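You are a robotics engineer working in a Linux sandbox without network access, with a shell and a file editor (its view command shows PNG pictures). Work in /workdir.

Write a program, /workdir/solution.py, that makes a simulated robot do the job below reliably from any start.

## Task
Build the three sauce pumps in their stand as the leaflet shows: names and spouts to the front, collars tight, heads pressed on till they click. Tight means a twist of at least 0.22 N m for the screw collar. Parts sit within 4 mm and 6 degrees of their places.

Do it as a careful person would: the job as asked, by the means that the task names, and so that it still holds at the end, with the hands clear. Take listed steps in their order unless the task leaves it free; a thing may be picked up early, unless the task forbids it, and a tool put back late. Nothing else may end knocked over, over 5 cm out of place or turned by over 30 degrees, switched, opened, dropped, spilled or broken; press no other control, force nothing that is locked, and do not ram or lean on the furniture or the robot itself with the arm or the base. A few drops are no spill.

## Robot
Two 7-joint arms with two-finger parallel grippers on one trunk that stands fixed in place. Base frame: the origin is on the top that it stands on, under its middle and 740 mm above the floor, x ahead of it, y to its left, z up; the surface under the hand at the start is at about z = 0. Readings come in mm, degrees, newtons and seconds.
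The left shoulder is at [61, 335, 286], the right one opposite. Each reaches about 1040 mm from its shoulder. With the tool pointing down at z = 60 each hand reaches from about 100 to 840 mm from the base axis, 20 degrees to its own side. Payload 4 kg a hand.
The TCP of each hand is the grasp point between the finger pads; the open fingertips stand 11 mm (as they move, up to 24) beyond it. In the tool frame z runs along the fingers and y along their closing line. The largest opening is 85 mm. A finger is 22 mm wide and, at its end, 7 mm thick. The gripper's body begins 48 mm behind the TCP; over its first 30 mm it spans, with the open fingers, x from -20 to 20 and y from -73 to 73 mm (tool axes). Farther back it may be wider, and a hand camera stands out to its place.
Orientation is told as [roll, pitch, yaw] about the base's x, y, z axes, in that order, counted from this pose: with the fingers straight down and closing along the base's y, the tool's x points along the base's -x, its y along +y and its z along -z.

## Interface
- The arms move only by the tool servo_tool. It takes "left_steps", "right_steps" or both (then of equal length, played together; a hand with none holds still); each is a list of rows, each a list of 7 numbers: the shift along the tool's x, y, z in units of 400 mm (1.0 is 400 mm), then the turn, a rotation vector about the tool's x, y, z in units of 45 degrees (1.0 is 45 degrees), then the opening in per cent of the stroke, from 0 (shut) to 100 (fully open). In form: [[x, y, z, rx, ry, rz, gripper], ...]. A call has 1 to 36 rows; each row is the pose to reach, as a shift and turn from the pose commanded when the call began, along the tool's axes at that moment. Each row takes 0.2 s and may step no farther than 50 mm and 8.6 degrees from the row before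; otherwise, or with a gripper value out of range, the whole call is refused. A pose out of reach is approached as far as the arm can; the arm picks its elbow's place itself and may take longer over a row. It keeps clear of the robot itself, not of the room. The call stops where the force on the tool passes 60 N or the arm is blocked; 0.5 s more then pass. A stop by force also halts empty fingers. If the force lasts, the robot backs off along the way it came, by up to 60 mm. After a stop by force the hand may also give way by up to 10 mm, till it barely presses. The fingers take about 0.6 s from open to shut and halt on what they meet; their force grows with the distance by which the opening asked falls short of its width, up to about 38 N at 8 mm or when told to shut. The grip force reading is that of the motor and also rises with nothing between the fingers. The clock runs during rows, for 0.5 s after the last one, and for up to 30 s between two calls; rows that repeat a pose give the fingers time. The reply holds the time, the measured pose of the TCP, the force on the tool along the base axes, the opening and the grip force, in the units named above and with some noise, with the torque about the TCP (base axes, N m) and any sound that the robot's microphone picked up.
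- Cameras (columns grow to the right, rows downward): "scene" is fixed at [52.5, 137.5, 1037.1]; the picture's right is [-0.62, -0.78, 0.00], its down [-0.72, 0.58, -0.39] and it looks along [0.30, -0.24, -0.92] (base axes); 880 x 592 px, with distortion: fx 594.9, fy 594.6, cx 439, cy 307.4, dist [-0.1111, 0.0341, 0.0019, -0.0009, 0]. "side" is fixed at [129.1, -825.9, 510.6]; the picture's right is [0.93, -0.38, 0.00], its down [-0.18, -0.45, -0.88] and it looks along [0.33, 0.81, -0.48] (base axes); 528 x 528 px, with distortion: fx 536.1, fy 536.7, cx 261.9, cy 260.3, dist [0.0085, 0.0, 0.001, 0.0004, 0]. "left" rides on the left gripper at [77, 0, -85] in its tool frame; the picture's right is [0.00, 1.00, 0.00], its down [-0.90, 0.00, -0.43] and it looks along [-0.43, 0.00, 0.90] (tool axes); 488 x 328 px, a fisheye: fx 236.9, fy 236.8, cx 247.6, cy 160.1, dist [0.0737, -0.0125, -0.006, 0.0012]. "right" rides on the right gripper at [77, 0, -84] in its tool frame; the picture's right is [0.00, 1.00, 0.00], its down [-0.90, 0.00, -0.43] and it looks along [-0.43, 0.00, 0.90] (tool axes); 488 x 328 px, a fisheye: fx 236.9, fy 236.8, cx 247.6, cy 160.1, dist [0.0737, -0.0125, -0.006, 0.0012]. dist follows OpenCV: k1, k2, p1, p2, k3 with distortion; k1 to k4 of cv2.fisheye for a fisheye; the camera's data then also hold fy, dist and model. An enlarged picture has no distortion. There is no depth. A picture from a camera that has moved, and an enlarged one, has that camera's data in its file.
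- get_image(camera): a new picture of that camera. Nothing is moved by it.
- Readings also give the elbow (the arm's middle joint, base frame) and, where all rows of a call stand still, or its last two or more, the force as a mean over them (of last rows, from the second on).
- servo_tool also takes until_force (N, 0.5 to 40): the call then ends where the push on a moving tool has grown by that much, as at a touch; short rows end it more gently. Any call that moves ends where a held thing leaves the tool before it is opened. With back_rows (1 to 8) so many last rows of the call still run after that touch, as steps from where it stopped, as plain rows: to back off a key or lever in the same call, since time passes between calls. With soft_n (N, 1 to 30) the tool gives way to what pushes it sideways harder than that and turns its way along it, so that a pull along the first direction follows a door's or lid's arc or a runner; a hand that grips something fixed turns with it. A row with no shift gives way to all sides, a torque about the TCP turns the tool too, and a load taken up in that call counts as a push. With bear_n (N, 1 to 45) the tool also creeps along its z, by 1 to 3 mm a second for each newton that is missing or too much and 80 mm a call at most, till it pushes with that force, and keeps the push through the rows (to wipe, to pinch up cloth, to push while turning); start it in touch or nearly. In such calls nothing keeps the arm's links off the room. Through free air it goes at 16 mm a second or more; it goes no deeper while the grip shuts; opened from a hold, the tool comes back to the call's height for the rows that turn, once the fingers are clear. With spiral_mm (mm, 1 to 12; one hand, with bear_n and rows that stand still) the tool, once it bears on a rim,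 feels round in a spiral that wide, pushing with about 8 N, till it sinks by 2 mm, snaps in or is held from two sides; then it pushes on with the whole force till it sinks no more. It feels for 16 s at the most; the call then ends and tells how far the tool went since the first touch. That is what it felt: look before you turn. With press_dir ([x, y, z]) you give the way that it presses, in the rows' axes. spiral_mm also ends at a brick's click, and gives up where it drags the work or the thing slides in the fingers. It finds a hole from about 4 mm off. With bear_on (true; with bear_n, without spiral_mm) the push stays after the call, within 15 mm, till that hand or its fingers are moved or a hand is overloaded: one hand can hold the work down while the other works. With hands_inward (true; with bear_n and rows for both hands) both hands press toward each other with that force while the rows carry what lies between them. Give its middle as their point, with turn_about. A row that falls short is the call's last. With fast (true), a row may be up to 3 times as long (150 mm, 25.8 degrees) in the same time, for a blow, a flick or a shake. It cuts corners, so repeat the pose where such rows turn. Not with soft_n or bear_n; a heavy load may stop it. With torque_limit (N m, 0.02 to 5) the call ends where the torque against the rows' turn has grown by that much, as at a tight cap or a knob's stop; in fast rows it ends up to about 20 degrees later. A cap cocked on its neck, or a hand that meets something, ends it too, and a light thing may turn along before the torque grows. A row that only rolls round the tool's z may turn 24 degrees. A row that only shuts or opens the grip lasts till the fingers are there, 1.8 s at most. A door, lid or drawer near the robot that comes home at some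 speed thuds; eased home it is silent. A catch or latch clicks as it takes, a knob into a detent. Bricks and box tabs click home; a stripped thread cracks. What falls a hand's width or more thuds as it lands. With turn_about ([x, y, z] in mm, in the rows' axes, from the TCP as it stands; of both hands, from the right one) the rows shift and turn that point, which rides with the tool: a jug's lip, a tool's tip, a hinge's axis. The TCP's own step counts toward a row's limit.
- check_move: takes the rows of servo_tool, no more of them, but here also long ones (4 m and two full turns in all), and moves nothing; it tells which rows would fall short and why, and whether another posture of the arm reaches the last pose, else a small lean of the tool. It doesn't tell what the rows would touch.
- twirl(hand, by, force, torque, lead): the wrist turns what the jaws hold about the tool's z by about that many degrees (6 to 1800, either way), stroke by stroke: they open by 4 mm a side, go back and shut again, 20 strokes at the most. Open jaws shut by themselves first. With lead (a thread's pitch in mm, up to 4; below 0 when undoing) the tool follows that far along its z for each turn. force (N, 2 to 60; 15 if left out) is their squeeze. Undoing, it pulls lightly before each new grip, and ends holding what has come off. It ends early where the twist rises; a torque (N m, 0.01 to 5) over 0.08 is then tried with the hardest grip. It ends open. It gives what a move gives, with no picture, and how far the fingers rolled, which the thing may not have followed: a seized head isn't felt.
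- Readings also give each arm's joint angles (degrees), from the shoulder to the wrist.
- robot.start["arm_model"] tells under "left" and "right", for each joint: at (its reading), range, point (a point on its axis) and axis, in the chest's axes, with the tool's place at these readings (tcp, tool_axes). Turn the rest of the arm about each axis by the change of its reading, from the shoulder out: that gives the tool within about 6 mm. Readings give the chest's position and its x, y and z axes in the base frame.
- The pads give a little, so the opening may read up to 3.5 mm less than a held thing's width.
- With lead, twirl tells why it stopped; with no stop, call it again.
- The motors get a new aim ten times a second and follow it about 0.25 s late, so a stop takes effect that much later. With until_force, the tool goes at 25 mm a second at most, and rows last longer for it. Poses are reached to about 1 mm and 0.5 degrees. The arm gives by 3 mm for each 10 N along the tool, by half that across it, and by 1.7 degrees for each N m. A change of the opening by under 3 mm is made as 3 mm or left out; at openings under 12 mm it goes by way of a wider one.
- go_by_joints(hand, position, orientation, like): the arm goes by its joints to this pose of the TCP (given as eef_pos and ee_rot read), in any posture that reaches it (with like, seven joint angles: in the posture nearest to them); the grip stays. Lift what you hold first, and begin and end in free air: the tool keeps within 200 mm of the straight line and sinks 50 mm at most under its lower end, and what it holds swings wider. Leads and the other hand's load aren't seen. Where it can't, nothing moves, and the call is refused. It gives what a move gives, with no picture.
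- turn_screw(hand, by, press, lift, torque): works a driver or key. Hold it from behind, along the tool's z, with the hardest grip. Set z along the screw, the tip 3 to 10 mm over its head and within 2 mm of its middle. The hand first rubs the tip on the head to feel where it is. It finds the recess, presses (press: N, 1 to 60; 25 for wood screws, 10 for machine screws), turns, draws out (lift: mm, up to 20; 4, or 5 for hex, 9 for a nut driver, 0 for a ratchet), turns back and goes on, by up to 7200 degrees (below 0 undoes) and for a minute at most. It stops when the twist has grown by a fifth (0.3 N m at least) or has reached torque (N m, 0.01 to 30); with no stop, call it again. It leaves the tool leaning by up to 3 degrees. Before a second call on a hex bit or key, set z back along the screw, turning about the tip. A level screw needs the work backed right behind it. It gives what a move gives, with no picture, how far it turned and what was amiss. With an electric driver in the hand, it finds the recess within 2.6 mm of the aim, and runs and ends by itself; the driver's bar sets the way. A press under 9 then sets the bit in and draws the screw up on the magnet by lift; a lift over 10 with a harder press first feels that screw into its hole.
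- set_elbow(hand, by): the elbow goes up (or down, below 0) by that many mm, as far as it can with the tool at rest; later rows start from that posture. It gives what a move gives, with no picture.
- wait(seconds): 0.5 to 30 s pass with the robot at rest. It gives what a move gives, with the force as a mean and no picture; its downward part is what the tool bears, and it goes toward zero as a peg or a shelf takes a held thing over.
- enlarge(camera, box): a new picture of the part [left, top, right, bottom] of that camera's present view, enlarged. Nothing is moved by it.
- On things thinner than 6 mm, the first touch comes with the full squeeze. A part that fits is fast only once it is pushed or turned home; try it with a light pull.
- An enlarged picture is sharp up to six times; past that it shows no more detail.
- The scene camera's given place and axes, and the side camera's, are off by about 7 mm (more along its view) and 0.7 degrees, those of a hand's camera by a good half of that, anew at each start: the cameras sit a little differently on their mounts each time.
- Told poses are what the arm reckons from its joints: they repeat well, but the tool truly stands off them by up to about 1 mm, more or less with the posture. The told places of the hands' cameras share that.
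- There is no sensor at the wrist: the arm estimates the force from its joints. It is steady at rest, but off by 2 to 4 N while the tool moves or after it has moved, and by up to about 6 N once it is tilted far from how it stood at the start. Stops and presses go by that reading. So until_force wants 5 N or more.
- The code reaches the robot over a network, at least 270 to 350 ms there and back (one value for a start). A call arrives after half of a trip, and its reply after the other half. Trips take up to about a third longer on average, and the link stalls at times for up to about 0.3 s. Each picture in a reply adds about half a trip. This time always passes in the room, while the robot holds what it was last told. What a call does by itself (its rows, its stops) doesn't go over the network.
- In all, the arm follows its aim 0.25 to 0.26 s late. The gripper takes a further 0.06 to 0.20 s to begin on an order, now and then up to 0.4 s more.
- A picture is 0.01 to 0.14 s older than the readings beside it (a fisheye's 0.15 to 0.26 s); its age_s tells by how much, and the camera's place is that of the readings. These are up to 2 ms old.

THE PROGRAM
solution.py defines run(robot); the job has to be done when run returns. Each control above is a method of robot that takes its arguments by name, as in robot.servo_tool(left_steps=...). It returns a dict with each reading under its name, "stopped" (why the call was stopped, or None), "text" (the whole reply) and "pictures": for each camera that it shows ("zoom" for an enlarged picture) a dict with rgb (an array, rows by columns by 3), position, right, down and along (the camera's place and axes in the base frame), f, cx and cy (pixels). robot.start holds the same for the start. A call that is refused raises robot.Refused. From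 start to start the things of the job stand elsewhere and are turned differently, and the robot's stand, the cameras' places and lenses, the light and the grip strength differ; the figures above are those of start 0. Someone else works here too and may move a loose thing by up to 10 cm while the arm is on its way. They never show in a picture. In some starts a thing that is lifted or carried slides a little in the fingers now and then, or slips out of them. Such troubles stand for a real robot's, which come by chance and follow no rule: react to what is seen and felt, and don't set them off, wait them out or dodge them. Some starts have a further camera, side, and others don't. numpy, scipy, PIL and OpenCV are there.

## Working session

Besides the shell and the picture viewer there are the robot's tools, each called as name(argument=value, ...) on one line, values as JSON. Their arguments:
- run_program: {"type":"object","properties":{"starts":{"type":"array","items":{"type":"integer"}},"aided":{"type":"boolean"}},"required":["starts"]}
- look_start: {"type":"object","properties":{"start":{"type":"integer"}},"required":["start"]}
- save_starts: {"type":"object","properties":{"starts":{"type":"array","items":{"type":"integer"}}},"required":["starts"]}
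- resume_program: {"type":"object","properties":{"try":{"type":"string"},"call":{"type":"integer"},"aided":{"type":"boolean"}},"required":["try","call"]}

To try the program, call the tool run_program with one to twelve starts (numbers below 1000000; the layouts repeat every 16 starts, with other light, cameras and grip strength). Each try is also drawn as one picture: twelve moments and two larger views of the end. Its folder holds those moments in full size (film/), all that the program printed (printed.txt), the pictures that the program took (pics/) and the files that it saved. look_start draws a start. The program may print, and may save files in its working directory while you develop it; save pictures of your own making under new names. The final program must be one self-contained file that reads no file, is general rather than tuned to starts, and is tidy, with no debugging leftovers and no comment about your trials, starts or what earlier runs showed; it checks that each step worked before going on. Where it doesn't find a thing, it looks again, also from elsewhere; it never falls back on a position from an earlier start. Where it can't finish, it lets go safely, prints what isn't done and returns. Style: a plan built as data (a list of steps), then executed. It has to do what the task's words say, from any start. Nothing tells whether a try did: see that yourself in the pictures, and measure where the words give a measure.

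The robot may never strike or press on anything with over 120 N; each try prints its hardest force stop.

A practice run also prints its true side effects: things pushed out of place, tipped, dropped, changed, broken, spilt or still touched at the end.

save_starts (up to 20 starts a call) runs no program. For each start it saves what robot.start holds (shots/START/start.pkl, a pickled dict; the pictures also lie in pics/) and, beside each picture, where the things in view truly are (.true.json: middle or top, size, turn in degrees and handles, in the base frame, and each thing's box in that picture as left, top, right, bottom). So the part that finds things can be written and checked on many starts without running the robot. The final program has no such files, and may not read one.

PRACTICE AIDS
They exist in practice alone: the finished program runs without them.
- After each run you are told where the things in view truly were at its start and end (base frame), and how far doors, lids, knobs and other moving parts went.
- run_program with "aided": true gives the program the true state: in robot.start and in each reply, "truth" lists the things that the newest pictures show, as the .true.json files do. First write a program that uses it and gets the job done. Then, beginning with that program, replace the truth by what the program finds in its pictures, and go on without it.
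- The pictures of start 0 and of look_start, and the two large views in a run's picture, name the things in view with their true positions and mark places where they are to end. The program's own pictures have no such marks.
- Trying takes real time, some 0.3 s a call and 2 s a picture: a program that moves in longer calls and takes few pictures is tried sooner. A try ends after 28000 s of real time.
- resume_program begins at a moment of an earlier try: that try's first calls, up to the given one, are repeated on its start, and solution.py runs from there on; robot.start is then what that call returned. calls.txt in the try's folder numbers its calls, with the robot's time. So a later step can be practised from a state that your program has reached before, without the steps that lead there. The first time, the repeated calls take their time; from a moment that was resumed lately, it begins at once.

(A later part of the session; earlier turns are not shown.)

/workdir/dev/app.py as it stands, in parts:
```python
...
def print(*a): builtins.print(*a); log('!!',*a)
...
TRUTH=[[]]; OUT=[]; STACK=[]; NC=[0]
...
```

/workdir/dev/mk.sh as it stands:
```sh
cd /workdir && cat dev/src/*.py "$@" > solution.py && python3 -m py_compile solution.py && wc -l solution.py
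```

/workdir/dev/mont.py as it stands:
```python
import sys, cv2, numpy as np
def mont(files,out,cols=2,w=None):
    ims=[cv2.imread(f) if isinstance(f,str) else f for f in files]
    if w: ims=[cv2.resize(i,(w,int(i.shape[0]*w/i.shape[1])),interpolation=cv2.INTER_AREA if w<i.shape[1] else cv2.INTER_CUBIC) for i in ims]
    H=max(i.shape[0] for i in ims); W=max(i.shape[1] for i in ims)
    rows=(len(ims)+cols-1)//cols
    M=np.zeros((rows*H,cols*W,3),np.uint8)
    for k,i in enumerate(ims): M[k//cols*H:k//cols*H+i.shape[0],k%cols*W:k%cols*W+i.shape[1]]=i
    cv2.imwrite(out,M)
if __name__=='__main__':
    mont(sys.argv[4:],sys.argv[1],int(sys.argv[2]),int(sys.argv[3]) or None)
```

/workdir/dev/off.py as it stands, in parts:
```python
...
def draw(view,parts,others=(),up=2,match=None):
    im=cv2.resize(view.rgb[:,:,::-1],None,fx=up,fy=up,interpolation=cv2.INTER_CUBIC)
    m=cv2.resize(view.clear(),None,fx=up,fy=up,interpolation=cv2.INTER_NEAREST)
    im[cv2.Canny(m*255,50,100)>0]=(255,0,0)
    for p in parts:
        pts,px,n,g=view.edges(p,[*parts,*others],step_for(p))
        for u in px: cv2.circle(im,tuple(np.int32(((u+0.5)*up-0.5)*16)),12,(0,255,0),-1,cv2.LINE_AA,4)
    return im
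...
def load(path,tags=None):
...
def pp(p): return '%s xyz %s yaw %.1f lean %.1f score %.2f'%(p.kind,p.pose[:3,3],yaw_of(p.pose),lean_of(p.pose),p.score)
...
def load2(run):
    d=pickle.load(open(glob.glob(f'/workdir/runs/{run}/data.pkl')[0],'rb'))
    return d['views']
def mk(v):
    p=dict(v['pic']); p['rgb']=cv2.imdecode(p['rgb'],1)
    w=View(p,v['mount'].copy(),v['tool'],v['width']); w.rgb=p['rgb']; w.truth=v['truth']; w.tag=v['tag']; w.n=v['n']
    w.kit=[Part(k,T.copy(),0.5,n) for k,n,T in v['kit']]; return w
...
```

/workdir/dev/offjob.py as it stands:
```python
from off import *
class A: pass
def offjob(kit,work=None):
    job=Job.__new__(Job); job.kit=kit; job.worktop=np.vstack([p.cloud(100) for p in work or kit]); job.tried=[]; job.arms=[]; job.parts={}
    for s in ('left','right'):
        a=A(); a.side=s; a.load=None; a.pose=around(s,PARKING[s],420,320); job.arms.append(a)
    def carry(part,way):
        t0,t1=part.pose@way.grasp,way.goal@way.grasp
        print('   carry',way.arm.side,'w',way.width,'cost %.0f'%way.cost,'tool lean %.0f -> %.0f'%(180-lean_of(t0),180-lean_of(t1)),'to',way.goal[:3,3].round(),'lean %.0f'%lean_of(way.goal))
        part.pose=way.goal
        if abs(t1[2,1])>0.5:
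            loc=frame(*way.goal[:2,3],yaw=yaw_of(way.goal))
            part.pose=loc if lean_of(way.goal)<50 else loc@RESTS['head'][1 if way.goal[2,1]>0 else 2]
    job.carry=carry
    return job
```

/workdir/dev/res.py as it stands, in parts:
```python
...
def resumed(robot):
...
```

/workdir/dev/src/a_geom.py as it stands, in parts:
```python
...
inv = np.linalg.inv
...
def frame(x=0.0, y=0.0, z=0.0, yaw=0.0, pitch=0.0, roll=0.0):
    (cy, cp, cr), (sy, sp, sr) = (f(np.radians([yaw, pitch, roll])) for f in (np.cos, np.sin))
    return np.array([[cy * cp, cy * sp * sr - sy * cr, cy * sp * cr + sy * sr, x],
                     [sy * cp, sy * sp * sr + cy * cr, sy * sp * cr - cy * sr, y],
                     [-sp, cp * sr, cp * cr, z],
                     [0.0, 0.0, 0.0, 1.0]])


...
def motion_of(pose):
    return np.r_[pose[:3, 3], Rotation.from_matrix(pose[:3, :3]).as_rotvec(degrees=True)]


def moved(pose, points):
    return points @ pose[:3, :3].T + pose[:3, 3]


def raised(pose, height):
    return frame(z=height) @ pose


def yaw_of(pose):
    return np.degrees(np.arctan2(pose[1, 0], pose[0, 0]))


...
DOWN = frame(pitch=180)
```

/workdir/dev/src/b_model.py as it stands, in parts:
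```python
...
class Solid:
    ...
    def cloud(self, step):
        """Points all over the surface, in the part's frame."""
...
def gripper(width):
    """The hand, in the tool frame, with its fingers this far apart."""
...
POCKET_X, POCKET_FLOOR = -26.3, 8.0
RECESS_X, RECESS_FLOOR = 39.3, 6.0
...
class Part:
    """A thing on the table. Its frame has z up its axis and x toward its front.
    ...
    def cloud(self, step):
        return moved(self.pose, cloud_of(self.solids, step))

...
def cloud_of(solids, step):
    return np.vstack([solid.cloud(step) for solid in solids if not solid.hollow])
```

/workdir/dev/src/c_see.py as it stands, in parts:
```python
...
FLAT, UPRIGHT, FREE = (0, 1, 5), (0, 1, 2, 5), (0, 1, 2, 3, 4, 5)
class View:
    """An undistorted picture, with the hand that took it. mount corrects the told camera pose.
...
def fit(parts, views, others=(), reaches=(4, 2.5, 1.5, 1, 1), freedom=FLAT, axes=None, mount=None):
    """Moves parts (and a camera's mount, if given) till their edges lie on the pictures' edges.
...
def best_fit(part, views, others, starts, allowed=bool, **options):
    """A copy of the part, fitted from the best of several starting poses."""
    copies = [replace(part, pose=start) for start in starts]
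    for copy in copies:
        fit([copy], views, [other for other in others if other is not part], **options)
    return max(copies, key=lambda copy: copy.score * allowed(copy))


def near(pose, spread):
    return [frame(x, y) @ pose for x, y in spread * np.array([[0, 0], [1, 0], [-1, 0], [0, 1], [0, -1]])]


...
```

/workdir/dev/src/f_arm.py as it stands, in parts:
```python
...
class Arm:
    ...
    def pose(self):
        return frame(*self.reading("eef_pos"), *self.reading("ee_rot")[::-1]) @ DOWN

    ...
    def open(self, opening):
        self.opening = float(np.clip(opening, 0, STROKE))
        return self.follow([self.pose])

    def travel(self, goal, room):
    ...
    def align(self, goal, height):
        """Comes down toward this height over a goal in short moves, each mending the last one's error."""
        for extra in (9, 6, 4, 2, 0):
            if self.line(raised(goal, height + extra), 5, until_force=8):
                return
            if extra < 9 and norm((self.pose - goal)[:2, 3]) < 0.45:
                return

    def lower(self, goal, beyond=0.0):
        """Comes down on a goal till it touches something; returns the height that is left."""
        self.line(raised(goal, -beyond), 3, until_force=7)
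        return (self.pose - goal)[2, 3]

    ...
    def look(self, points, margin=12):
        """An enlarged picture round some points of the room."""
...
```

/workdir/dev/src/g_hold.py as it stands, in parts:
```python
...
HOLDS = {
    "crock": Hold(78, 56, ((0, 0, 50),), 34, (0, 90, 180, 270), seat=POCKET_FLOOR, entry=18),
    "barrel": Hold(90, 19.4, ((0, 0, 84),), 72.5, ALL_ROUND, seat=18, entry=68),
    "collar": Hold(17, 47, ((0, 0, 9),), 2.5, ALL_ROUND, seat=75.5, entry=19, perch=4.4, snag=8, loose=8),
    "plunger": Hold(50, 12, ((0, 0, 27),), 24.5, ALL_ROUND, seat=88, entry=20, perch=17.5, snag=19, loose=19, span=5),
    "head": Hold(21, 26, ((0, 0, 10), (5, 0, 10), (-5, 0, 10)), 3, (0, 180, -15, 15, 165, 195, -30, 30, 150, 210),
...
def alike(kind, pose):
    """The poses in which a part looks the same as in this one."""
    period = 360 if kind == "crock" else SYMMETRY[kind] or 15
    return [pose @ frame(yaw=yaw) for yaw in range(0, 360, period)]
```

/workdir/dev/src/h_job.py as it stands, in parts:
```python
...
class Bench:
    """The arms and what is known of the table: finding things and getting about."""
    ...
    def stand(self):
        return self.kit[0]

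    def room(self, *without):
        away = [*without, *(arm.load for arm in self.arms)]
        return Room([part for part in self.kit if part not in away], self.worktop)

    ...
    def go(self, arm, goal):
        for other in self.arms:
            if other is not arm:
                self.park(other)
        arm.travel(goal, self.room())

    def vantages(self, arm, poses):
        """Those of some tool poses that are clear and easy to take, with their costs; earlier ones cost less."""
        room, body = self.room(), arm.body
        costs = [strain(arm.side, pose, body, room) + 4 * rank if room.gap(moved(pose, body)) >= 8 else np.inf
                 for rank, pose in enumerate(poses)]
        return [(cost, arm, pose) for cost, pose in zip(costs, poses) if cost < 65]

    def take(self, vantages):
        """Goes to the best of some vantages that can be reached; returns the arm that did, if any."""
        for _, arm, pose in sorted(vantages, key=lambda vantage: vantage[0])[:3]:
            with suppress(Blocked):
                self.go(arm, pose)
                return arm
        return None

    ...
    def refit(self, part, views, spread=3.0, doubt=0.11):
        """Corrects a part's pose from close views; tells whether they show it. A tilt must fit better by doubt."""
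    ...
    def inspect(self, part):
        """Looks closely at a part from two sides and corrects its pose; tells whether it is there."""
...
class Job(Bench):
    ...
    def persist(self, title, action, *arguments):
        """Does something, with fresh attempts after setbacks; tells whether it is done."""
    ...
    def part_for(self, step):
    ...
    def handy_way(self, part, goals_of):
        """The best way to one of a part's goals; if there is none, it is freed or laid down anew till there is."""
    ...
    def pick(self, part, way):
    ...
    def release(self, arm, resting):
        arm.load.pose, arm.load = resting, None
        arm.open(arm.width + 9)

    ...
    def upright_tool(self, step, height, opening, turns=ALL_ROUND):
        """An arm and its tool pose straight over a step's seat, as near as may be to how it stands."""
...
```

View /workdir/dev/o.png

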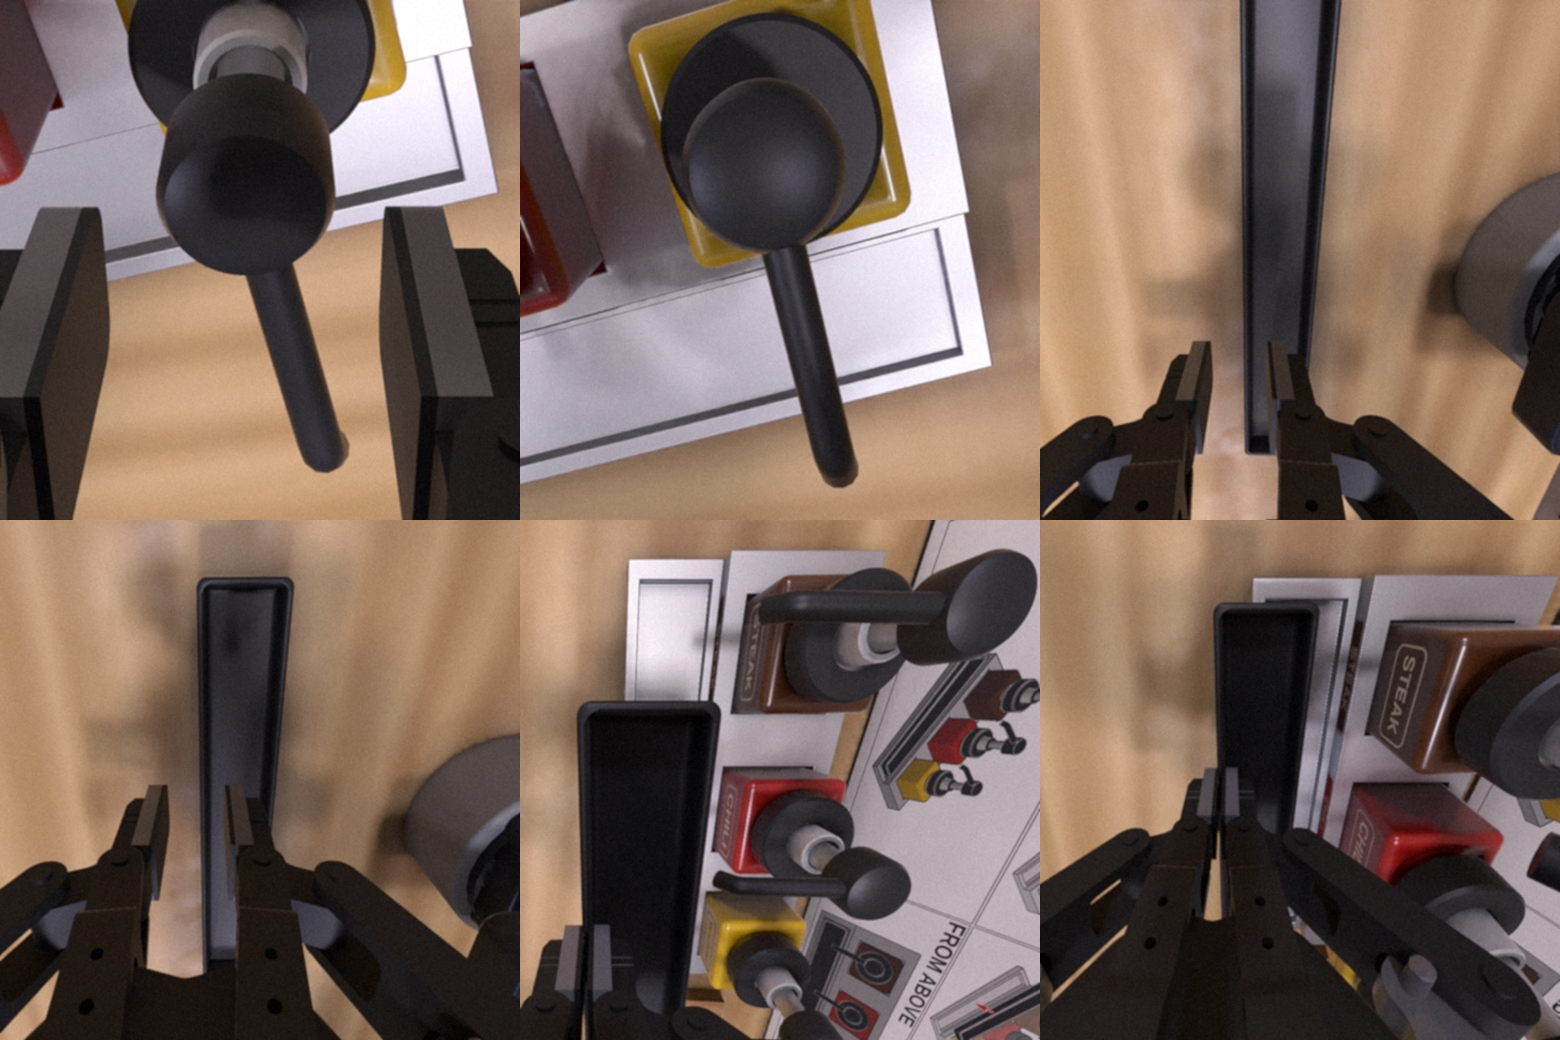

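```bash
cd /workdir/runs/029_start117/pics && python ../../../dev/mont.py ../../../dev/o.png 2 640 627_zoom.png 629_zoom.png 634_zoom.png 636_zoom.png; for n in 627 629 634 636; do cat ${n}_zoom.json | cut -c1-200; echo; done
```

```text
{"position": [428.3, 96.3, 278.7], "right": [0.9778, -0.2095, -0.0027], "down": [-0.1882, -0.8839, 0.4282], "along": [-0.0921, -0.4182, -0.9037], "f": 418.4, "cx": 268.1, "cy": 358.5, "age_s": 0.209}

{"position": [414.5, 39.1, 299.2], "right": [0.9779, -0.2093, -0.0023], "down": [-0.1883, -0.8839, 0.4281], "along": [-0.0916, -0.4182, -0.9037], "f": 517.1, "cx": 263.0, "cy": 426.9, "age_s": 0.22}

{"position": [388.1, 81.0, 270.3], "right": [0.9984, 0.057, 0.002], "down": [0.0506, -0.9003, 0.4323], "along": [0.0265, -0.4315, -0.9017], "f": 406.9, "cx": 193.0, "cy": 355.1, "age_s": 0.17}

{"position": [385.9, 142.6, 174.5], "right": [0.9984, 0.0562, 0.0016], "down": [0.05, -0.9002, 0.4325], "along": [0.0258, -0.4318, -0.9016], "f": 312.4, "cx": 181.5, "cy": 226.1, "age_s": 0.177}
```

View /workdir/dev/o.png

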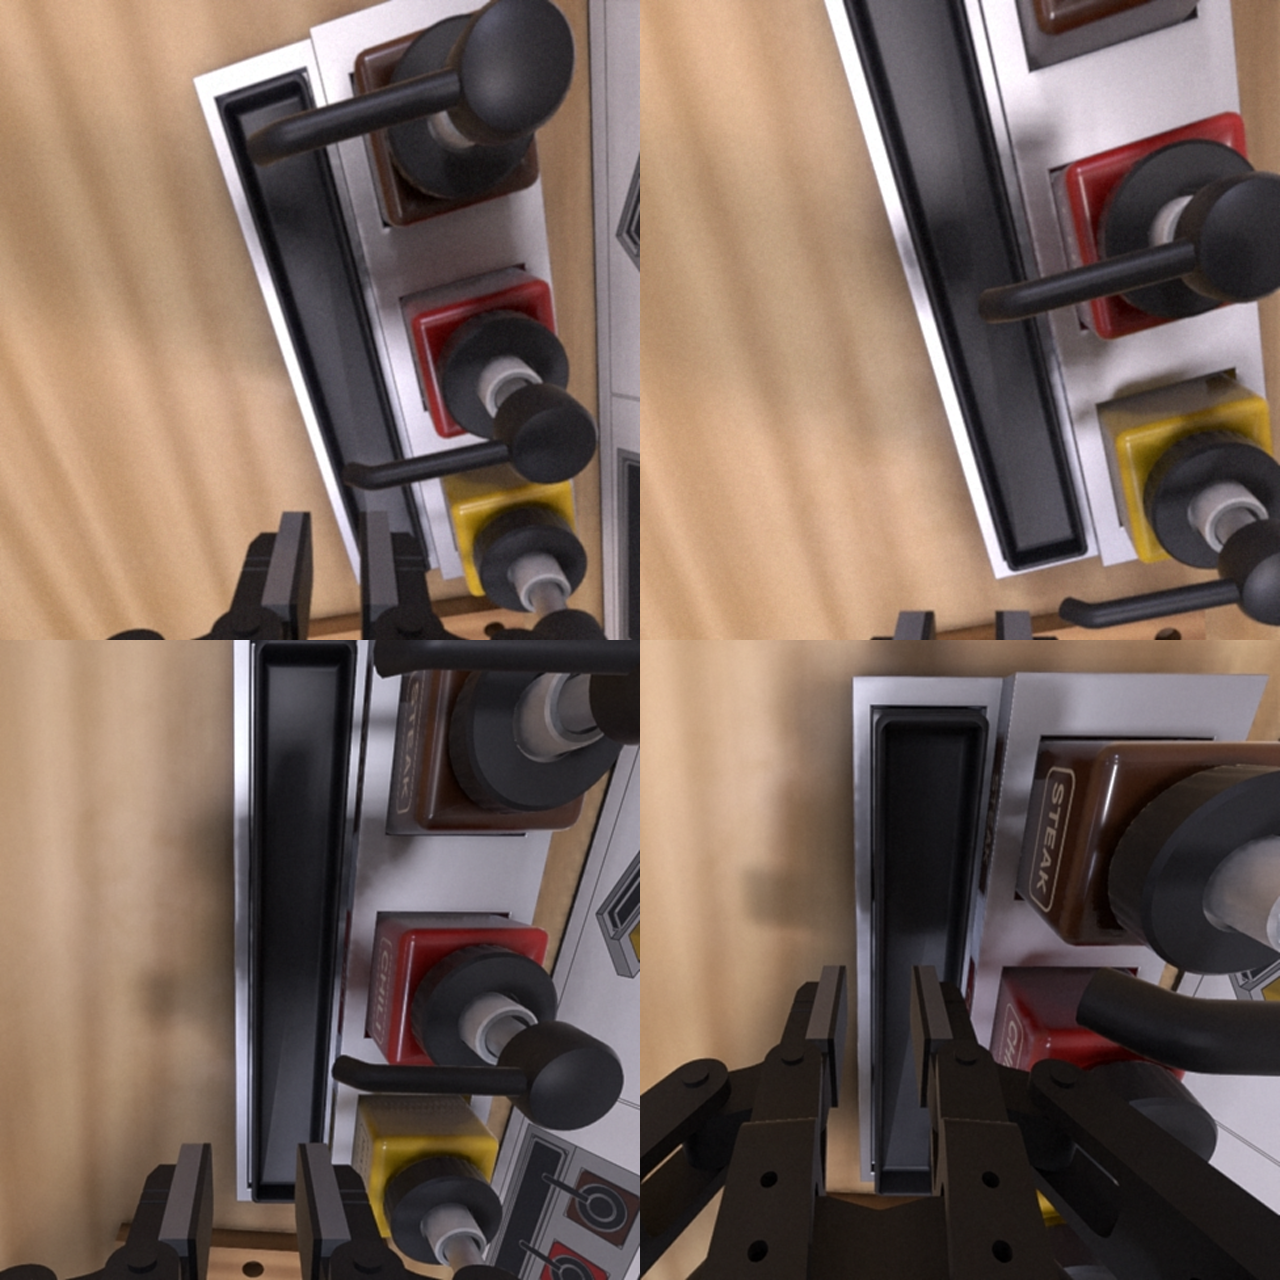

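```bash
cd /workdir/dev && cat > t59.py <<'E'
from off import *
import json
CAM=np.eye(4); CAM[:3]=np.array([[0,1,0],[-0.9035,0,-0.4286],[-0.4286,0,0.9035],[77,0,-84.5]]).T
mount=np.eye(4)
def V(n,width):
    p=json.load(open(f'../runs/029_start117/pics/{n}_zoom.json')); p['rgb']=cv2.imread(f'../runs/029_start117/pics/{n}_zoom.png')[:,:,::-1].copy()
    T=np.eye(4); T[:3]=np.array([p[k] for k in ("right","down","along","position")]).T
    v=View(p,mount,T@inv(CAM),width); v.rgb=p['rgb']; return v
S=frame(448,25,0,-177); stand=Part('stand',S); kit=[stand]
for y in (-88,0,88):
    for k in ('crock','collar','head'): kit.append(Part(k,S@frame(POCKET_X,y,HOLDS[k].seat)))
pan=Part('pan',frame(411,22,6,-177))
vs=[V(627,12),V(629,12),V(634,21),V(636,21),V(649,21),V(651,21),V(653,21),V(655,21),V(665,21),V(667,21)]
fit(kit,vs,[pan],(8,6,4,3,2,1.5,1,1),mount=mount); print('mount',motion_of(mount),[round(p.score,2) for p in kit]); print(pp(stand))
kit.append(pan)
for name,views in (('check',vs[:2]),('pick1',vs[2:4]),('all4',vs[:4])):
    print(name,[(z,round(float(best_fit(pan,views,kit,near(frame(z=z)@pan.pose,2)).score),2)) for z in (-4,-2,0,2,4,6,8)])
    for z in (0,4,-4): print('   upright from',z,pp(best_fit(pan,views,kit,[raised(pan.pose,z)],freedom=UPRIGHT)))
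    b=Bench.__new__(Bench); b.kit=kit; T=pan.pose; pan.pose=S@frame(RECESS_X,0,6); b.refit(pan,views); print('   refit',pp(pan)); pan.pose=T
mont([draw(v,[pan],kit,1) for v in vs[:2]],'o.png',2,640)
E
OMP_NUM_THREADS=1 python t59.py; grep -h "refit check.* pan" ../runs/02[25]_start*/log.txt | cut -c1-90
```

```text
mount [ 1.2  -1.89 -0.63 -0.67 -0.24  0.42] [np.float64(0.37), np.float64(0.28), np.float64(0.22), np.float64(0.23), np.float64(0.31), np.float64(0.2), np.float64(0.23), np.float64(0.38), np.float64(0.23), np.float64(0.33)]
stand xyz [447.61  25.12   0.  ] yaw -177.2 lean 0.0 score 0.37
check [(-4, 0.58), (-2, 0.58), (0, 0.56), (2, 0.53), (4, 0.51), (6, 0.55), (8, 0.54)]
   upright from 0 pan xyz [410.11  22.33   5.01] yaw -176.7 lean 0.0 score 0.44
   upright from 4 pan xyz [410.32  20.95  11.89] yaw -176.8 lean 0.0 score 0.46
   upright from -4 pan xyz [410.24  22.93   1.81] yaw -176.8 lean 0.0 score 0.40
   refit pan xyz [408.67  23.49   6.  ] yaw -177.5 lean 0.0 score 0.55
pick1 [(-4, 0.6), (-2, 0.63), (0, 0.64), (2, 0.61), (4, 0.61), (6, 0.6), (8, 0.6)]
   upright from 0 pan xyz [410.76  23.54   4.09] yaw -177.3 lean 0.0 score 0.59
   upright from 4 pan xyz [410.48  23.21  10.97] yaw -177.4 lean 0.0 score 0.58
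   upright from -4 pan xyz [410.79  23.36   3.69] yaw -177.3 lean 0.0 score 0.60
   refit pan xyz [408.33  26.77   9.97] yaw -177.6 lean 0.0 score 0.65
all4 [(-4, 0.54), (-2, 0.55), (0, 0.55), (2, 0.55), (4, 0.55), (6, 0.55), (8, 0.56)]
   upright from 0 pan xyz [410.61  22.71   5.3 ] yaw -177.1 lean 0.0 score 0.45
   upright from 4 pan xyz [410.34  22.46  13.3 ] yaw -177.1 lean 0.0 score 0.48
   upright from -4 pan xyz [410.75  22.48   4.14] yaw -177.3 lean 0.0 score 0.45
   refit pan xyz [408.55  24.25   6.  ] yaw -177.5 lean 0.0 score 0.57
  refit check 2 True pan [339.6 -38.8   6. ] yaw 172.7 lean 0.0 sc 0.57
  refit check 2 True pan [408.6  32.4   6.4] yaw -1.4 lean 0.0 sc 0.64
  refit check 2 True pan [ 338.5 -460.8    6.1] yaw 1.2 lean 0.0 sc 0.70
  refit check 2 True pan [ 375.5 -523.8    5.7] yaw -0.2 lean 0.0 sc 0.74
  refit check 2 True pan [ 414.8 -471.7    6.6] yaw 179.7 lean 0.0 sc 0.83
  refit check 2 True pan [378.8 -30.2   6. ] yaw -177.5 lean 0.0 sc 0.73
  refit check 2 True pan [ 364.9 -122.3    6. ] yaw 179.1 lean 0.0 sc 0.72
  refit check 2 True pan [ 389.3 -209.4    5.5] yaw -2.2 lean 0.0 sc 0.58
  refit check 2 True pan [ 354.7 -515.8    6.2] yaw 176.3 lean 0.0 sc 0.72
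  refit check 2 True pan [395.   41.6   6.5] yaw -6.9 lean 0.0 sc 0.73
  refit check 2 True pan [410.5 -25.    6. ] yaw -0.3 lean 0.0 sc 0.75
  refit check 2 True pan [ 452.8 -351.4    6. ] yaw -0.0 lean 0.0 sc 0.69
  refit check 2 True pan [414. -35.   6.] yaw -178.6 lean 0.0 sc 0.69
  refit check 2 True pan [ 360.7 -123.5    6.4] yaw 0.4 lean 0.0 sc 0.78
```

```bash
cd /workdir && for f in runs/02[25]_start*/log.txt; do awk '/STEP drip pan/{p=1} p&&/set_in\/lower/{l=1} p&&l&&/->/{printf "%.1f ", $2; l=0}' $f; done; echo; cat > dev/x6.py <<'E'
def _run(robot):
    job,todo=resumed(robot); step=todo[0]; pan=job.part_for(step)
    def shots(tag):
        seat=job.seat(step); pts=replace(pan,pose=seat).cloud(100); n=len(OUT)
        for turns in ((90,270),(0,180)):
            arm,tool=job.upright_tool(step,190,60,turns)
            for back in (0,60,100):
                job.go(arm,raised(tool,10*(back>0))@frame(-back)); arm.look(pts)
        for skews in ((0,),(40,-40)):
            poses=[seat@frame(yaw=s)@frame(out,0,h,180)@DOWN for out,h in ((70,110),(30,120),(60,180),(0,190)) for s in skews]
            a=job.take([v for a in job.arms for v in job.vantages(a,poses)])
            if a: a.look(pts)
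        print(tag,n,len(OUT),[(t['centre'],t['tilt'],t['foot_top_z']) for t in TRUTH[0] if t['name']=='drip pan'])
    job.persist(step,job.attempt,step); shots('seated')
    for off in (frame(5),frame(0,6)):
        way=job.handy_way(pan,lambda p:alike('pan',job.seat(step))); job.pick(pan,way); arm=way.arm
        turn=inv(job.seat(step))@way.goal; tool=job.seat(step)@off@turn@arm.grasp
        arm.travel(raised(job.seat(step)@frame(25)@turn@arm.grasp,34),job.room()); arm.align(tool,12); left=arm.lower(tool,3)
        job.release(arm,job.seat(step)@off@frame(z=3)@turn); print('left',left); shots('perched')
        job.inspect(pan)
    job.persist(step,job.attempt,step); job.persist('clear',job.withdraw)
E
python dev/res.py 025_start109 'drip pan' dev/x6.py
```

```text
6.4 0.4 0.1 -0.3 0.6 2.3 -0.4 6.1 0.2 0.5 -0.2 6.2 6.2 7.0 
1943 solution.py
resume 025_start109 call 569
```

```bash
cd /workdir && for f in runs/02[25]_start*/log.txt; do awk '/STEP drip pan/{p=1} p&&/set_in\/lower/{l=1} l&&/check/{exit} l' $f | sed 's/ q \[[^]]*\]//' | cut -c1-260 > /tmp/o; if grep -q spiral /tmp/o; then echo $f; grep -v picture /tmp/o | sed 's/stopped in row.*//; s/press_dir.*} //' | cut -c1-230; fi; done
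```

```text
runs/022_start100/log.txt
   #637 l set_in/lower servo 8 {'until_force': 7} t 1382 [316.7 -80.8  45.9] [ 0.1  0.1 82.2] F [ 1.7 -0.3  1. ] w 2.8 
  -> 6.399999999999999
  inhand False pan [340.9 -39.5  12.3] yaw 172.2 lean 0.1 sc 0.70
   #639 l set_in servo 2 {'bear_n': 10, 'spiral_mm': 4, 't 1388 [316.6 -81.5  39. ] [-1.5 -0.2 82.7] F [1.  0.2 1.4] w 2.8 
         ['the left tool went since the first touch: [0.1, -0.4, -6.8]']
   #640 l set_in servo 1  t 1389 [316.8 -81.4  38.9] [-1.5 -0.2 82.7] F [ 1.5  0.  -0.3] w 12.0 
runs/022_start107/log.txt
   #601 l set_in/lower servo 6 {'until_force': 7} t 1378 [358.5  13.8  42.1] [  0.5  -0.7 -87.8] F [-1.   0.4  2.9] w 3.2 
  -> 2.3000000000000043
  inhand False pan [378.9 -29.8   9. ] yaw -177.8 lean 0.9 sc 0.91
   #603 l set_in servo 2 {'bear_n': 10, 'spiral_mm': 4, 't 1389 [358.8  15.3  39.5] [  1.    1.3 -87.4] F [-1.   0.8  3.2] w 3.2 
         ['the left tool went since the first touch: [0.2, 2.1, -2.4]']
   #604 l set_in servo 1  t 1390 [359.   15.3  38.3] [  1.1   1.4 -87.4] F [-1.2  0.1  0.3] w 12.0 
runs/025_start109/log.txt
   #592 l set_in/lower servo 6 {'until_force': 7} t 1323 [ 370.9 -254.5   45.4] [ 0.  -0.1 87.7] F [ 1.2 -2.6  2.8] w 2.9 
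  -> 6.100000000000001
  inhand False pan [ 391.1 -210.6   12.2] yaw -2.3 lean 0.1 sc 0.77
   #594 l set_in servo 2 {'bear_n': 10, 'spiral_mm': 4, 't 1328 [ 371.4 -255.2   38.6] [-1.7 -0.2 87.8] F [0.9 0.3 0.8] w 2.9 
         ['the left tool went since the first touch: [0.7, -0.6, -6.7]']
   #595 l set_in servo 1  t 1329 [ 371.3 -255.1   38.1] [-1.7 -0.2 87.8] F [ 0.6  0.1 -0.1] w 12.0 
runs/025_start113/log.txt
   #661 r set_in/lower servo 5 {'until_force': 7} t 1542 [ 473.3 -398.2   45.8] [-0.1  0.1 90. ] F [-0.1  0.4  0.3] w 2.9 
  -> 6.199999999999996
  inhand False pan [ 455.  -354.7   12.1] yaw 0.0 lean 0.1 sc 0.83
   #663 r set_in servo 2 {'bear_n': 10, 'spiral_mm': 4, 't 1548 [ 470.4 -397.7   38.8] [ 1.2 -0.1 90.2] F [-0.1  1.5  0.3] w 3.1 
         ['the right tool went since the first touch: [-2.9, 0.5, -6.9]']
   #664 r set_in servo 1  t 1549 [ 470.5 -397.6   38.7] [ 0.8  0.1 90.2] F [ 0.   1.5 -0.8] w 12.0 
runs/025_start114/log.txt
   #628 r set_in/lower servo 7 {'until_force': 7} t 1409 [397.5 -78.1  45.8] [-0.1  0.  91.7] F [ 0.   0.4 -0.4] w 2.8 
  -> 6.199999999999996
  inhand False pan [414.7 -33.8  12.2] yaw -178.3 lean 0.1 sc 0.75
   #630 r set_in servo 2 {'bear_n': 10, 'spiral_mm': 4, 't 1413 [398.3 -78.   38.9] [-1.  -0.2 91.6] F [ 2.2 -0.1  1.8] w 3.2 
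         ['the right tool went since the first touch: [0.6, 0.2, -6.7]']
   #631 r set_in servo 1  t 1414 [398.3 -78.   38.2] [-1.1 -0.2 91.6] F [ 1.9  1.5 -0.4] w 12.0 
runs/025_start115/log.txt
   #648 l set_in/lower servo 8 {'until_force': 7} t 1473 [ 341.5 -169.9   46.8] [-0.1  0.4 90.1] F [0.8 0.8 3.2] w 2.9 
  -> 7.0
  inhand False pan [ 359.9 -125.2   12.7] yaw 0.1 lean 0.4 sc 0.84
   #650 l set_in servo 2 {'bear_n': 10, 'spiral_mm': 4, 't 1480 [ 344.7 -167.7   39.5] [-1.  -0.2 90.7] F [0.2 1.1 1. ] w 3.2 
         ['the left tool went since the first touch: [3.6, 2.6, -6.9]']
   #651 l set_in servo 1  t 1482 [ 344.6 -167.8   39.4] [-1.  -0.2 90.7] F [ 0.2  0.5 -0.2] w 11.9 
```

resume_program(try="025_start109", call=569, aided=true)

```text
start 109: the program ran to its end; ended at 1615 s after 166 calls; force stops 0; side effects: none; picture: runs/030_start109/film.png
truly, at the start (base frame, mm): pump stand middle [432.0, -211.0, 13.0], turned -92.0 degrees; steak crock middle [227.0, 171.0, 39.0], turned -98.0 degrees; pump barrel middle [241.0, -504.0, 45.0], turned 144.0 degrees; pump plunger middle [353.0, -455.0, 30.0], turned -102.0 degrees; chili crock middle [180.0, 45.0, 39.0], turned -127.0 degrees; pump barrel middle [555.0, -499.0, 45.0], turned -99.0 degrees; pump plunger middle [418.0, -469.0, 30.0], turned -102.0 degrees; mustard crock middle [550.0, 92.0, 39.0], turned 6.0 degrees; pump barrel middle [640.0, -524.0, 45.0], turned -11.0 degrees; pump plunger middle [482.0, -483.0, 30.0], turned -102.0 degrees; drip pan middle [187.0, -185.0, 9.0], turned -67.0 degrees; screw collar middle [447.0, 1.0, 9.0], turned -66.0 degrees; pump head middle [226.0, -352.0, 11.0], turned -101.0 degrees; screw collar middle [351.0, -15.0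, 9.0], turned 164.0 degrees; pump head middle [403.0, -395.0, 11.0], turned -104.0 degrees; screw collar middle [403.0, 116.0, 9.0], turned -125.0 degrees
truly, at the end (base frame, mm): pump stand middle [432.0, -211.0, 13.0], turned -92.0 degrees; steak crock middle [461.0, -125.0, 47.0], turned -92.0 degrees; pump barrel middle [458.0, -212.0, 63.0], turned 123.0 degrees; pump plunger middle [461.0, -124.0, 113.0], turned -138.0 degrees; chili crock middle [458.0, -212.0, 47.0], turned -92.0 degrees; pump barrel middle [461.0, -125.0, 63.0], turned -134.0 degrees; pump plunger middle [458.0, -212.0, 113.0], turned -47.0 degrees; mustard crock middle [454.0, -300.0, 47.0], turned -92.0 degrees; pump barrel middle [454.0, -300.0, 63.0], turned 120.0 degrees; pump plunger middle [454.0, -300.0, 113.0], turned 177.0 degrees; drip pan middle [391.0, -211.0, 15.0], turned -92.0 degrees; screw collar middle [458.0, -212.0, 84.0], turned 176.0 degrees; pump head middle [430.0, -299.0, 141.0], turned -93.0 degrees; screw collar middle [461.0, -125.0, 84.0], turned 2.0 degrees; pump head middle [438.0, -123.0, 141.0], turned -91.0 degrees; screw collar middle [454.0, -300.0, 84.0], turned 115.0 degrees
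seated 7 15 [([392.0, -210.0, 15.0], 0, [6.0, 24.0])]
left 13.185156760492816
perched 17 25 [([385.0, -210.0, 19.0], 14, [6.0, 33.0])]
left 3.3999999999999986
perched 29 37 [([388.0, -218.0, 22.0], 0, [13.0, 31.0])]
```

```bash
cd /workdir; grep -v "^         \|picture" runs/030_start109/log.txt | sed 's/ q \[.*\]//' | grep "refit\|!!\|misfit\|setback\|  ->\|way " | cut -c1-160 | tail -32; cd dev; cat > t60.py <<'E'
from offjob import *
vs=load2('030_start109')
for tag,n,T in (('seated',7,frame(392,-210,6,-2)),('side',17,None),('end',29,None)):
    W=[mk(v) for v in vs[n:n+8]]; kit=W[0].kit; pan=[p for p in kit if p.kind=='pan'][0]; seat=kit[0].pose@frame(RECESS_X,0,6)
    if tag=='seated': print([ (moved(inv(seat),w.pose[:3,3])).round().tolist() for w in W])
    print(tag)
    for idx in ((0,1),(3,4),(3,5),(4,6),(1,6),(0,7),(1,7),(6,7)):
        views=[W[i] for i in idx]
        prof=[round(float(best_fit(replace(pan),views,kit[:0]+[p for p in kit if p is not pan],[frame(x,y,z)@seat for x in (-6,-3,0,3) for y in (-6,0,6)],reaches=(2.5,1.5,1,1)).score),2) for z in (-3,0,3.5,7)]
        b=Bench.__new__(Bench); b.kit=kit; out=[]
        for z in (0,7):
            pan.pose=raised(seat,z); b.refit(pan,views); out.append(motion_of(inv(seat)@pan.pose).round(1).tolist())
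        print('  ',idx,prof,out)
E
OMP_NUM_THREADS=1 python t60.py
```

```text
  refit pick 1 True pan [ 185.  -185.6    0. ] yaw 22.5 lean 0.0 sc 0.79 | true-est [2.  0.6 0. ] dyaw -179 tilt 0 z [0.0, 18.0]
  refit pick 2 True pan [ 185.4 -186.2    0. ] yaw 22.5 lean 0.0 sc 0.79 | true-est [1.6 1.2 0. ] dyaw -180 tilt 0 z [0.0, 18.0]
  -> -0.06070083253865022
  refit set_in 1 True stand [ 429.8 -212.6    0. ] yaw 177.6 lean 0.0 sc 0.65 | true-est [2.2 1.6 0. ] dyaw 0 tilt 0 z [0.0, 26.0]
  -> 6.399999999999999
  refit check 2 True pan [ 390.  -211.7    6. ] yaw -2.4 lean 0.0 sc 0.66 | true-est [2.  1.7 0. ] dyaw -180 tilt 0 z [6.0, 24.0]
  misfit [1. 0. 0.]
!! seated 7 15 [([392.0, -210.0, 15.0], 0, [6.0, 24.0])]
  way right cost 56 lean 0 turn -90
  refit pick 1 True pan [ 390.3 -211.9    6. ] yaw -2.1 lean 0.0 sc 0.64 | true-est [1.7 1.9 0. ] dyaw -180 tilt 0 z [6.0, 24.0]
  refit pick 2 True pan [ 390.4 -211.6   12. ] yaw -2.2 lean 0.0 sc 0.77 | true-est [ 1.6  1.6 -6. ] dyaw -180 tilt 0 z [6.0, 24.0]
  -> -0.5458575930314638
  -> 13.185156760492816
!! left 13.185156760492816
!! perched 17 25 [([385.0, -210.0, 19.0], 14, [6.0, 33.0])]
  refit inspect 2 True pan [ 385.6 -210.4    9. ] yaw -2.3 lean 0.0 sc 0.62 | true-est [-0.6  0.4  1. ] dyaw -180 tilt 14 z [6.0, 33.0]
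  way right cost 43 lean 0 turn 90
  refit pick 1 True pan [ 386. -206.    9.] yaw -2.2 lean 0.0 sc 0.73 | true-est [-1. -4.  1.] dyaw -180 tilt 14 z [6.0, 33.0]
  refit pick 2 True pan [ 386.  -208.7    9. ] yaw -2.1 lean 0.0 sc 0.73 | true-est [-1.  -1.3  1. ] dyaw -180 tilt 14 z [6.0, 33.0]
  -> -0.3607008325386474
  -> 3.3999999999999986
!! left 3.3999999999999986
!! perched 29 37 [([388.0, -218.0, 22.0], 0, [13.0, 31.0])]
  refit inspect 2 True pan [ 387.3 -218.6   12.2] yaw -2.5 lean 1.6 sc 0.77 | true-est [0.4 0.6 0.8] dyaw -180 tilt 0 z [13.0, 31.0]
  way left cost 105 lean 0 turn 90
  refit pick 1 True pan [ 383.1 -218.9   12.2] yaw -2.4 lean 1.6 sc 0.62 | true-est [4.6 0.9 0.8] dyaw -180 tilt 0 z [13.0, 31.0]
  refit pick 2 True pan [ 383.1 -220.1   12.2] yaw -2.4 lean 1.6 sc 0.67 | true-est [4.6 2.1 0.8] dyaw -180 tilt 0 z [13.0, 31.0]
  -> -0.2558591319611594
  refit set_in 1 True stand [ 429.8 -213.2    0. ] yaw 177.5 lean 0.0 sc 0.64 | true-est [2.2 2.2 0. ] dyaw 0 tilt 0 z [0.0, 26.0]
  -> 5.587318109255442
  refit check 2 True pan [ 388.6 -212.6    6. ] yaw -2.2 lean 0.0 sc 0.65 | true-est [2.4 1.6 0. ] dyaw -180 tilt 0 z [6.0, 24.0]
  misfit [2.2 0.  0.2]
[[-0.0, 73.0, 273.0], [-0.0, 13.0, 284.0], [-0.0, -26.0, 283.0], [73.0, 2.0, 273.0], [13.0, 0.0, 282.0], [-27.0, 2.0, 283.0], [143.0, 2.0, 192.0], [109.0, 91.0, 194.0]]
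seated
   (0, 1) [0.59, 0.59, 0.6, 0.64] [[0.4, 1.6, 0.0, 0.0, 0.0, 0.2], [-0.3, 0.2, 7.0, 0.0, 0.0, 0.1]]
   (3, 4) [0.47, 0.59, 0.59, 0.53] [[0.0, 0.5, 0.0, 0.0, 0.0, 0.1], [0.5, -2.9, 7.0, 0.0, 0.0, 0.0]]
   (3, 5) [0.44, 0.56, 0.56, 0.5] [[0.3, 0.5, 0.0, 0.0, 0.0, 0.1], [-0.3, 2.9, 7.0, 0.0, 0.0, -0.1]]
   (4, 6) [0.48, 0.6, 0.54, 0.42] [[0.2, 0.5, 0.0, 0.0, 0.0, 0.0], [0.5, -0.5, 1.5, 0.0, 0.0, 0.1]]
   (1, 6) [0.54, 0.6, 0.5, 0.45] [[0.4, 1.1, 0.0, 0.0, 0.0, 0.1], [0.4, 1.7, 1.2, 0.0, 0.0, 0.1]]
   (0, 7) [0.43, 0.53, 0.45, 0.38] [[0.2, 0.4, 0.0, 0.0, 0.0, 0.0], [2.3, 1.1, 2.0, 0.0, 0.0, 0.2]]
   (1, 7) [0.53, 0.63, 0.5, 0.43] [[0.5, 0.6, 0.0, 0.0, 0.0, 0.1], [0.4, 0.0, 1.8, 0.0, 0.0, 0.0]]
   (6, 7) [0.45, 0.55, 0.47, 0.43] [[0.1, 0.5, 0.0, 0.0, 0.0, 0.0], [2.9, 0.0, 2.6, 0.3, -2.6, -0.1]]
side
   (0, 1) [0.56, 0.59, 0.66, 0.69] [[7.5, -0.7, 7.2, -1.2, -8.8, 0.1], [7.6, -1.0, 5.9, 0.0, -9.8, -0.0]]
   (3, 4) [0.52, 0.55, 0.62, 0.63] [[4.1, 0.1, 4.7, 0.0, 0.0, 0.1], [3.7, -0.6, 7.0, 0.0, 0.0, 0.1]]
   (3, 5) [0.52, 0.52, 0.58, 0.7] [[-1.8, 0.8, 0.0, 0.0, 0.0, 0.2], [6.6, -0.6, 7.9, -0.2, -4.5, 0.1]]
   (4, 6) [0.45, 0.44, 0.5, 0.61] [[8.5, -0.6, 3.3, -0.0, -13.2, 0.1], [3.8, -0.4, 7.0, 0.0, 0.0, 0.1]]
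   (1, 6) [0.42, 0.47, 0.5, 0.49] [[4.8, 0.5, 3.3, -0.0, -8.2, 0.2], [7.9, -0.3, 5.6, 0.1, -9.3, 0.2]]
   (0, 7) [0.46, 0.45, 0.48, 0.47] [[7.7, -1.0, 4.9, -0.6, -10.6, 0.1], [7.6, -0.4, 6.5, -1.3, -9.6, 0.2]]
   (1, 7) [0.44, 0.51, 0.5, 0.52] [[5.6, 1.6, 0.9, -0.4, -10.5, 0.2], [7.9, 0.0, 7.0, -1.4, -9.3, 0.2]]
   (6, 7) [0.41, 0.41, 0.44, 0.41] [[9.1, 0.5, 4.3, -0.0, -13.4, 0.1], [9.5, 0.3, 5.6, 0.1, -12.5, 0.1]]
end
   (0, 1) [0.62, 0.63, 0.72, 0.8] [[2.9, 5.2, 7.6, 0.8, -0.6, 0.1], [2.7, 0.6, 7.0, 0.0, 0.0, 0.0]]
   (3, 4) [0.59, 0.61, 0.58, 0.68] [[3.2, 1.9, 5.2, 0.0, 0.0, -0.1], [2.9, -2.6, 7.0, 0.0, 0.0, -0.0]]
   (3, 5) [0.55, 0.53, 0.64, 0.73] [[2.7, 5.5, 3.6, 4.6, -0.6, -0.0], [3.6, 5.8, 7.1, 2.1, -3.8, -0.2]]
   (4, 6) [0.54, 0.48, 0.56, 0.59] [[-3.7, -0.1, -3.8, 0.0, 0.0, 0.1], [2.9, 2.1, 5.4, 0.0, 0.0, -0.0]]
   (1, 6) [0.57, 0.5, 0.6, 0.62] [[3.2, 5.8, 4.8, -0.1, -1.2, 0.1], [2.8, -1.2, 7.0, 0.0, 0.0, 0.1]]
   (0, 7) [0.48, 0.44, 0.59, 0.56] [[2.9, 1.3, 4.0, 0.0, 0.0, 0.0], [2.9, 1.1, 4.0, 0.0, 0.0, 0.0]]
   (1, 7) [0.49, 0.49, 0.65, 0.57] [[2.9, 2.8, 3.9, 0.0, 0.0, 0.0], [2.9, 0.6, 4.0, 0.0, 0.0, -0.0]]
   (6, 7) [0.42, 0.46, 0.49, 0.49] [[-0.4, 3.2, 0.0, 0.0, 0.0, -0.4], [4.3, 1.1, 7.0, 0.0, 0.0, -0.1]]
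```

```bash
cd /workdir/dev && sed -e 's/for idx in .*/for idx in ((0,1,6),(3,4,6),(3,4,7),(3,6),(3,7)):/' t60.py > t61.py && OMP_NUM_THREADS=1 python t61.py | tail -18; cat > t62.py <<'E'
from offjob import *
for run in sorted(os.path.basename(r) for r in glob.glob('../runs/02[25]_start*')):
    vs=load2(run); P=lambda v:[Part(k,T,0.5,n) for k,n,T in v['kit']]
    w=offjob(P(vs[-1]),P([v for v in vs if not v['tag'].startswith('survey')][0])); seat=w.stand.pose@frame(RECESS_X,0,6); out=[]
    for a in w.arms:
        a.body=cloud_of(gripper(12),12)
        K=[(o,h,s) for o,h in ((70,110),(30,120),(60,180),(-5,140)) for s in (0,30,-30)]
        poses=[seat@frame(yaw=s)@frame(o,0,h,180)@DOWN for o,h,s in K]
        V=sorted(w.vantages(a,poses),key=lambda v:v[0])
        out.append((a.side[0],round(V[0][0]),K[[p is V[0][2] for p in poses].index(True)]) if V else None)
    print(run,'%.0f'%yaw_of(seat),out)
E
OMP_NUM_THREADS=1 python t62.py
```

```text
seated
   (0, 1, 6) [0.52, 0.57, 0.53, 0.48] [[0.3, 1.6, 0.0, 0.0, 0.0, 0.1], [0.4, 1.2, 1.7, 0.0, 0.0, 0.2]]
   (3, 4, 6) [0.48, 0.59, 0.54, 0.44] [[-0.0, 0.6, 0.0, 0.0, 0.0, 0.1], [0.4, -0.5, 1.8, 0.0, 0.0, 0.1]]
   (3, 4, 7) [0.46, 0.58, 0.54, 0.45] [[0.0, 0.5, 0.0, 0.0, 0.0, 0.0], [0.3, -0.5, 2.0, 0.0, 0.0, 0.0]]
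   (3, 6) [0.53, 0.57, 0.48, 0.39] [[-0.2, 0.7, 0.0, 0.0, 0.0, 0.1], [0.1, -0.3, 1.1, 0.0, 0.0, 0.1]]
   (3, 7) [0.55, 0.55, 0.47, 0.44] [[-0.2, 0.5, 0.0, 0.0, 0.0, 0.0], [-5.5, -0.3, 7.0, 0.1, 20.8, 0.1]]
side
   (0, 1, 6) [0.45, 0.48, 0.53, 0.54] [[4.6, -1.3, 2.9, 0.3, -8.2, 0.1], [7.5, -0.9, 5.9, 0.2, -8.6, 0.1]]
   (3, 4, 6) [0.44, 0.46, 0.53, 0.58] [[-1.2, 2.9, 0.0, 0.0, 0.0, 0.1], [3.7, -0.5, 7.0, 0.0, 0.0, 0.1]]
   (3, 4, 7) [0.46, 0.5, 0.55, 0.58] [[7.4, 0.3, 5.0, -0.8, -10.5, 0.1], [3.8, -0.4, 7.0, 0.0, 0.0, 0.1]]
   (3, 6) [0.41, 0.43, 0.48, 0.48] [[-1.0, 3.1, 0.0, 0.0, 0.0, 0.1], [3.5, -0.4, 7.0, 0.0, 0.0, 0.2]]
   (3, 7) [0.43, 0.48, 0.51, 0.48] [[-0.8, 2.1, -2.2, 0.0, 0.0, 0.1], [3.6, -0.3, 7.0, 0.0, 0.0, 0.1]]
end
   (0, 1, 6) [0.58, 0.52, 0.62, 0.66] [[-3.2, 1.9, -3.1, 0.0, 0.0, 0.1], [2.8, 0.8, 7.0, 0.0, 0.0, 0.1]]
   (3, 4, 6) [0.49, 0.48, 0.5, 0.62] [[-3.7, 0.3, -3.6, 0.0, 0.0, 0.0], [3.1, 0.4, 7.0, 0.0, 0.0, -0.1]]
   (3, 4, 7) [0.51, 0.5, 0.54, 0.59] [[3.3, 1.8, 4.8, 0.0, 0.0, -0.1], [3.0, 0.3, 7.0, 0.0, 0.0, -0.1]]
   (3, 6) [0.47, 0.4, 0.49, 0.59] [[1.7, 1.8, 3.8, 0.0, 0.0, -0.0], [3.5, 1.0, 7.0, 0.0, 0.0, -0.1]]
   (3, 7) [0.44, 0.45, 0.48, 0.53] [[0.7, 1.9, 0.0, 0.0, 0.0, 0.0], [3.3, 0.4, 7.0, 0.0, 0.0, -0.1]]
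022_start100 173 [('l', 6, (70, 110, 0)), ('r', 5, (70, 110, 0))]
022_start101 -177 [('l', 6, (70, 110, 0)), ('r', 7, (70, 110, 0))]
022_start102 178 [('l', 8, (70, 110, 0)), ('r', 5, (70, 110, 0))]
022_start103 -179 [None, ('r', 14, (70, 110, 30))]
022_start104 180 [None, ('r', 10, (70, 110, 30))]
022_start105 180 [None, ('r', 10, (70, 110, 30))]
022_start106 176 [None, ('r', 21, (70, 110, 30))]
022_start107 -178 [('l', 5, (70, 110, 0)), ('r', 7, (70, 110, 0))]
025_start108 180 [('l', 4, (70, 110, 0)), ('r', 11, (70, 110, 0))]
025_start109 178 [('l', 4, (70, 110, 0)), ('r', 15, (70, 110, -30))]
025_start110 176 [None, ('r', 11, (70, 110, 30))]
025_start111 173 [('l', 9, (70, 110, 30)), ('r', 5, (70, 110, 0))]
025_start112 180 [('l', 6, (70, 110, 0)), ('r', 7, (70, 110, 0))]
025_start113 0 [None, ('r', 5, (70, 110, 0))]
025_start114 -178 [('l', 5, (70, 110, 0)), ('r', 8, (70, 110, 0))]
025_start115 -180 [('l', 4, (70, 110, 0)), ('r', 11, (70, 110, 0))]
```

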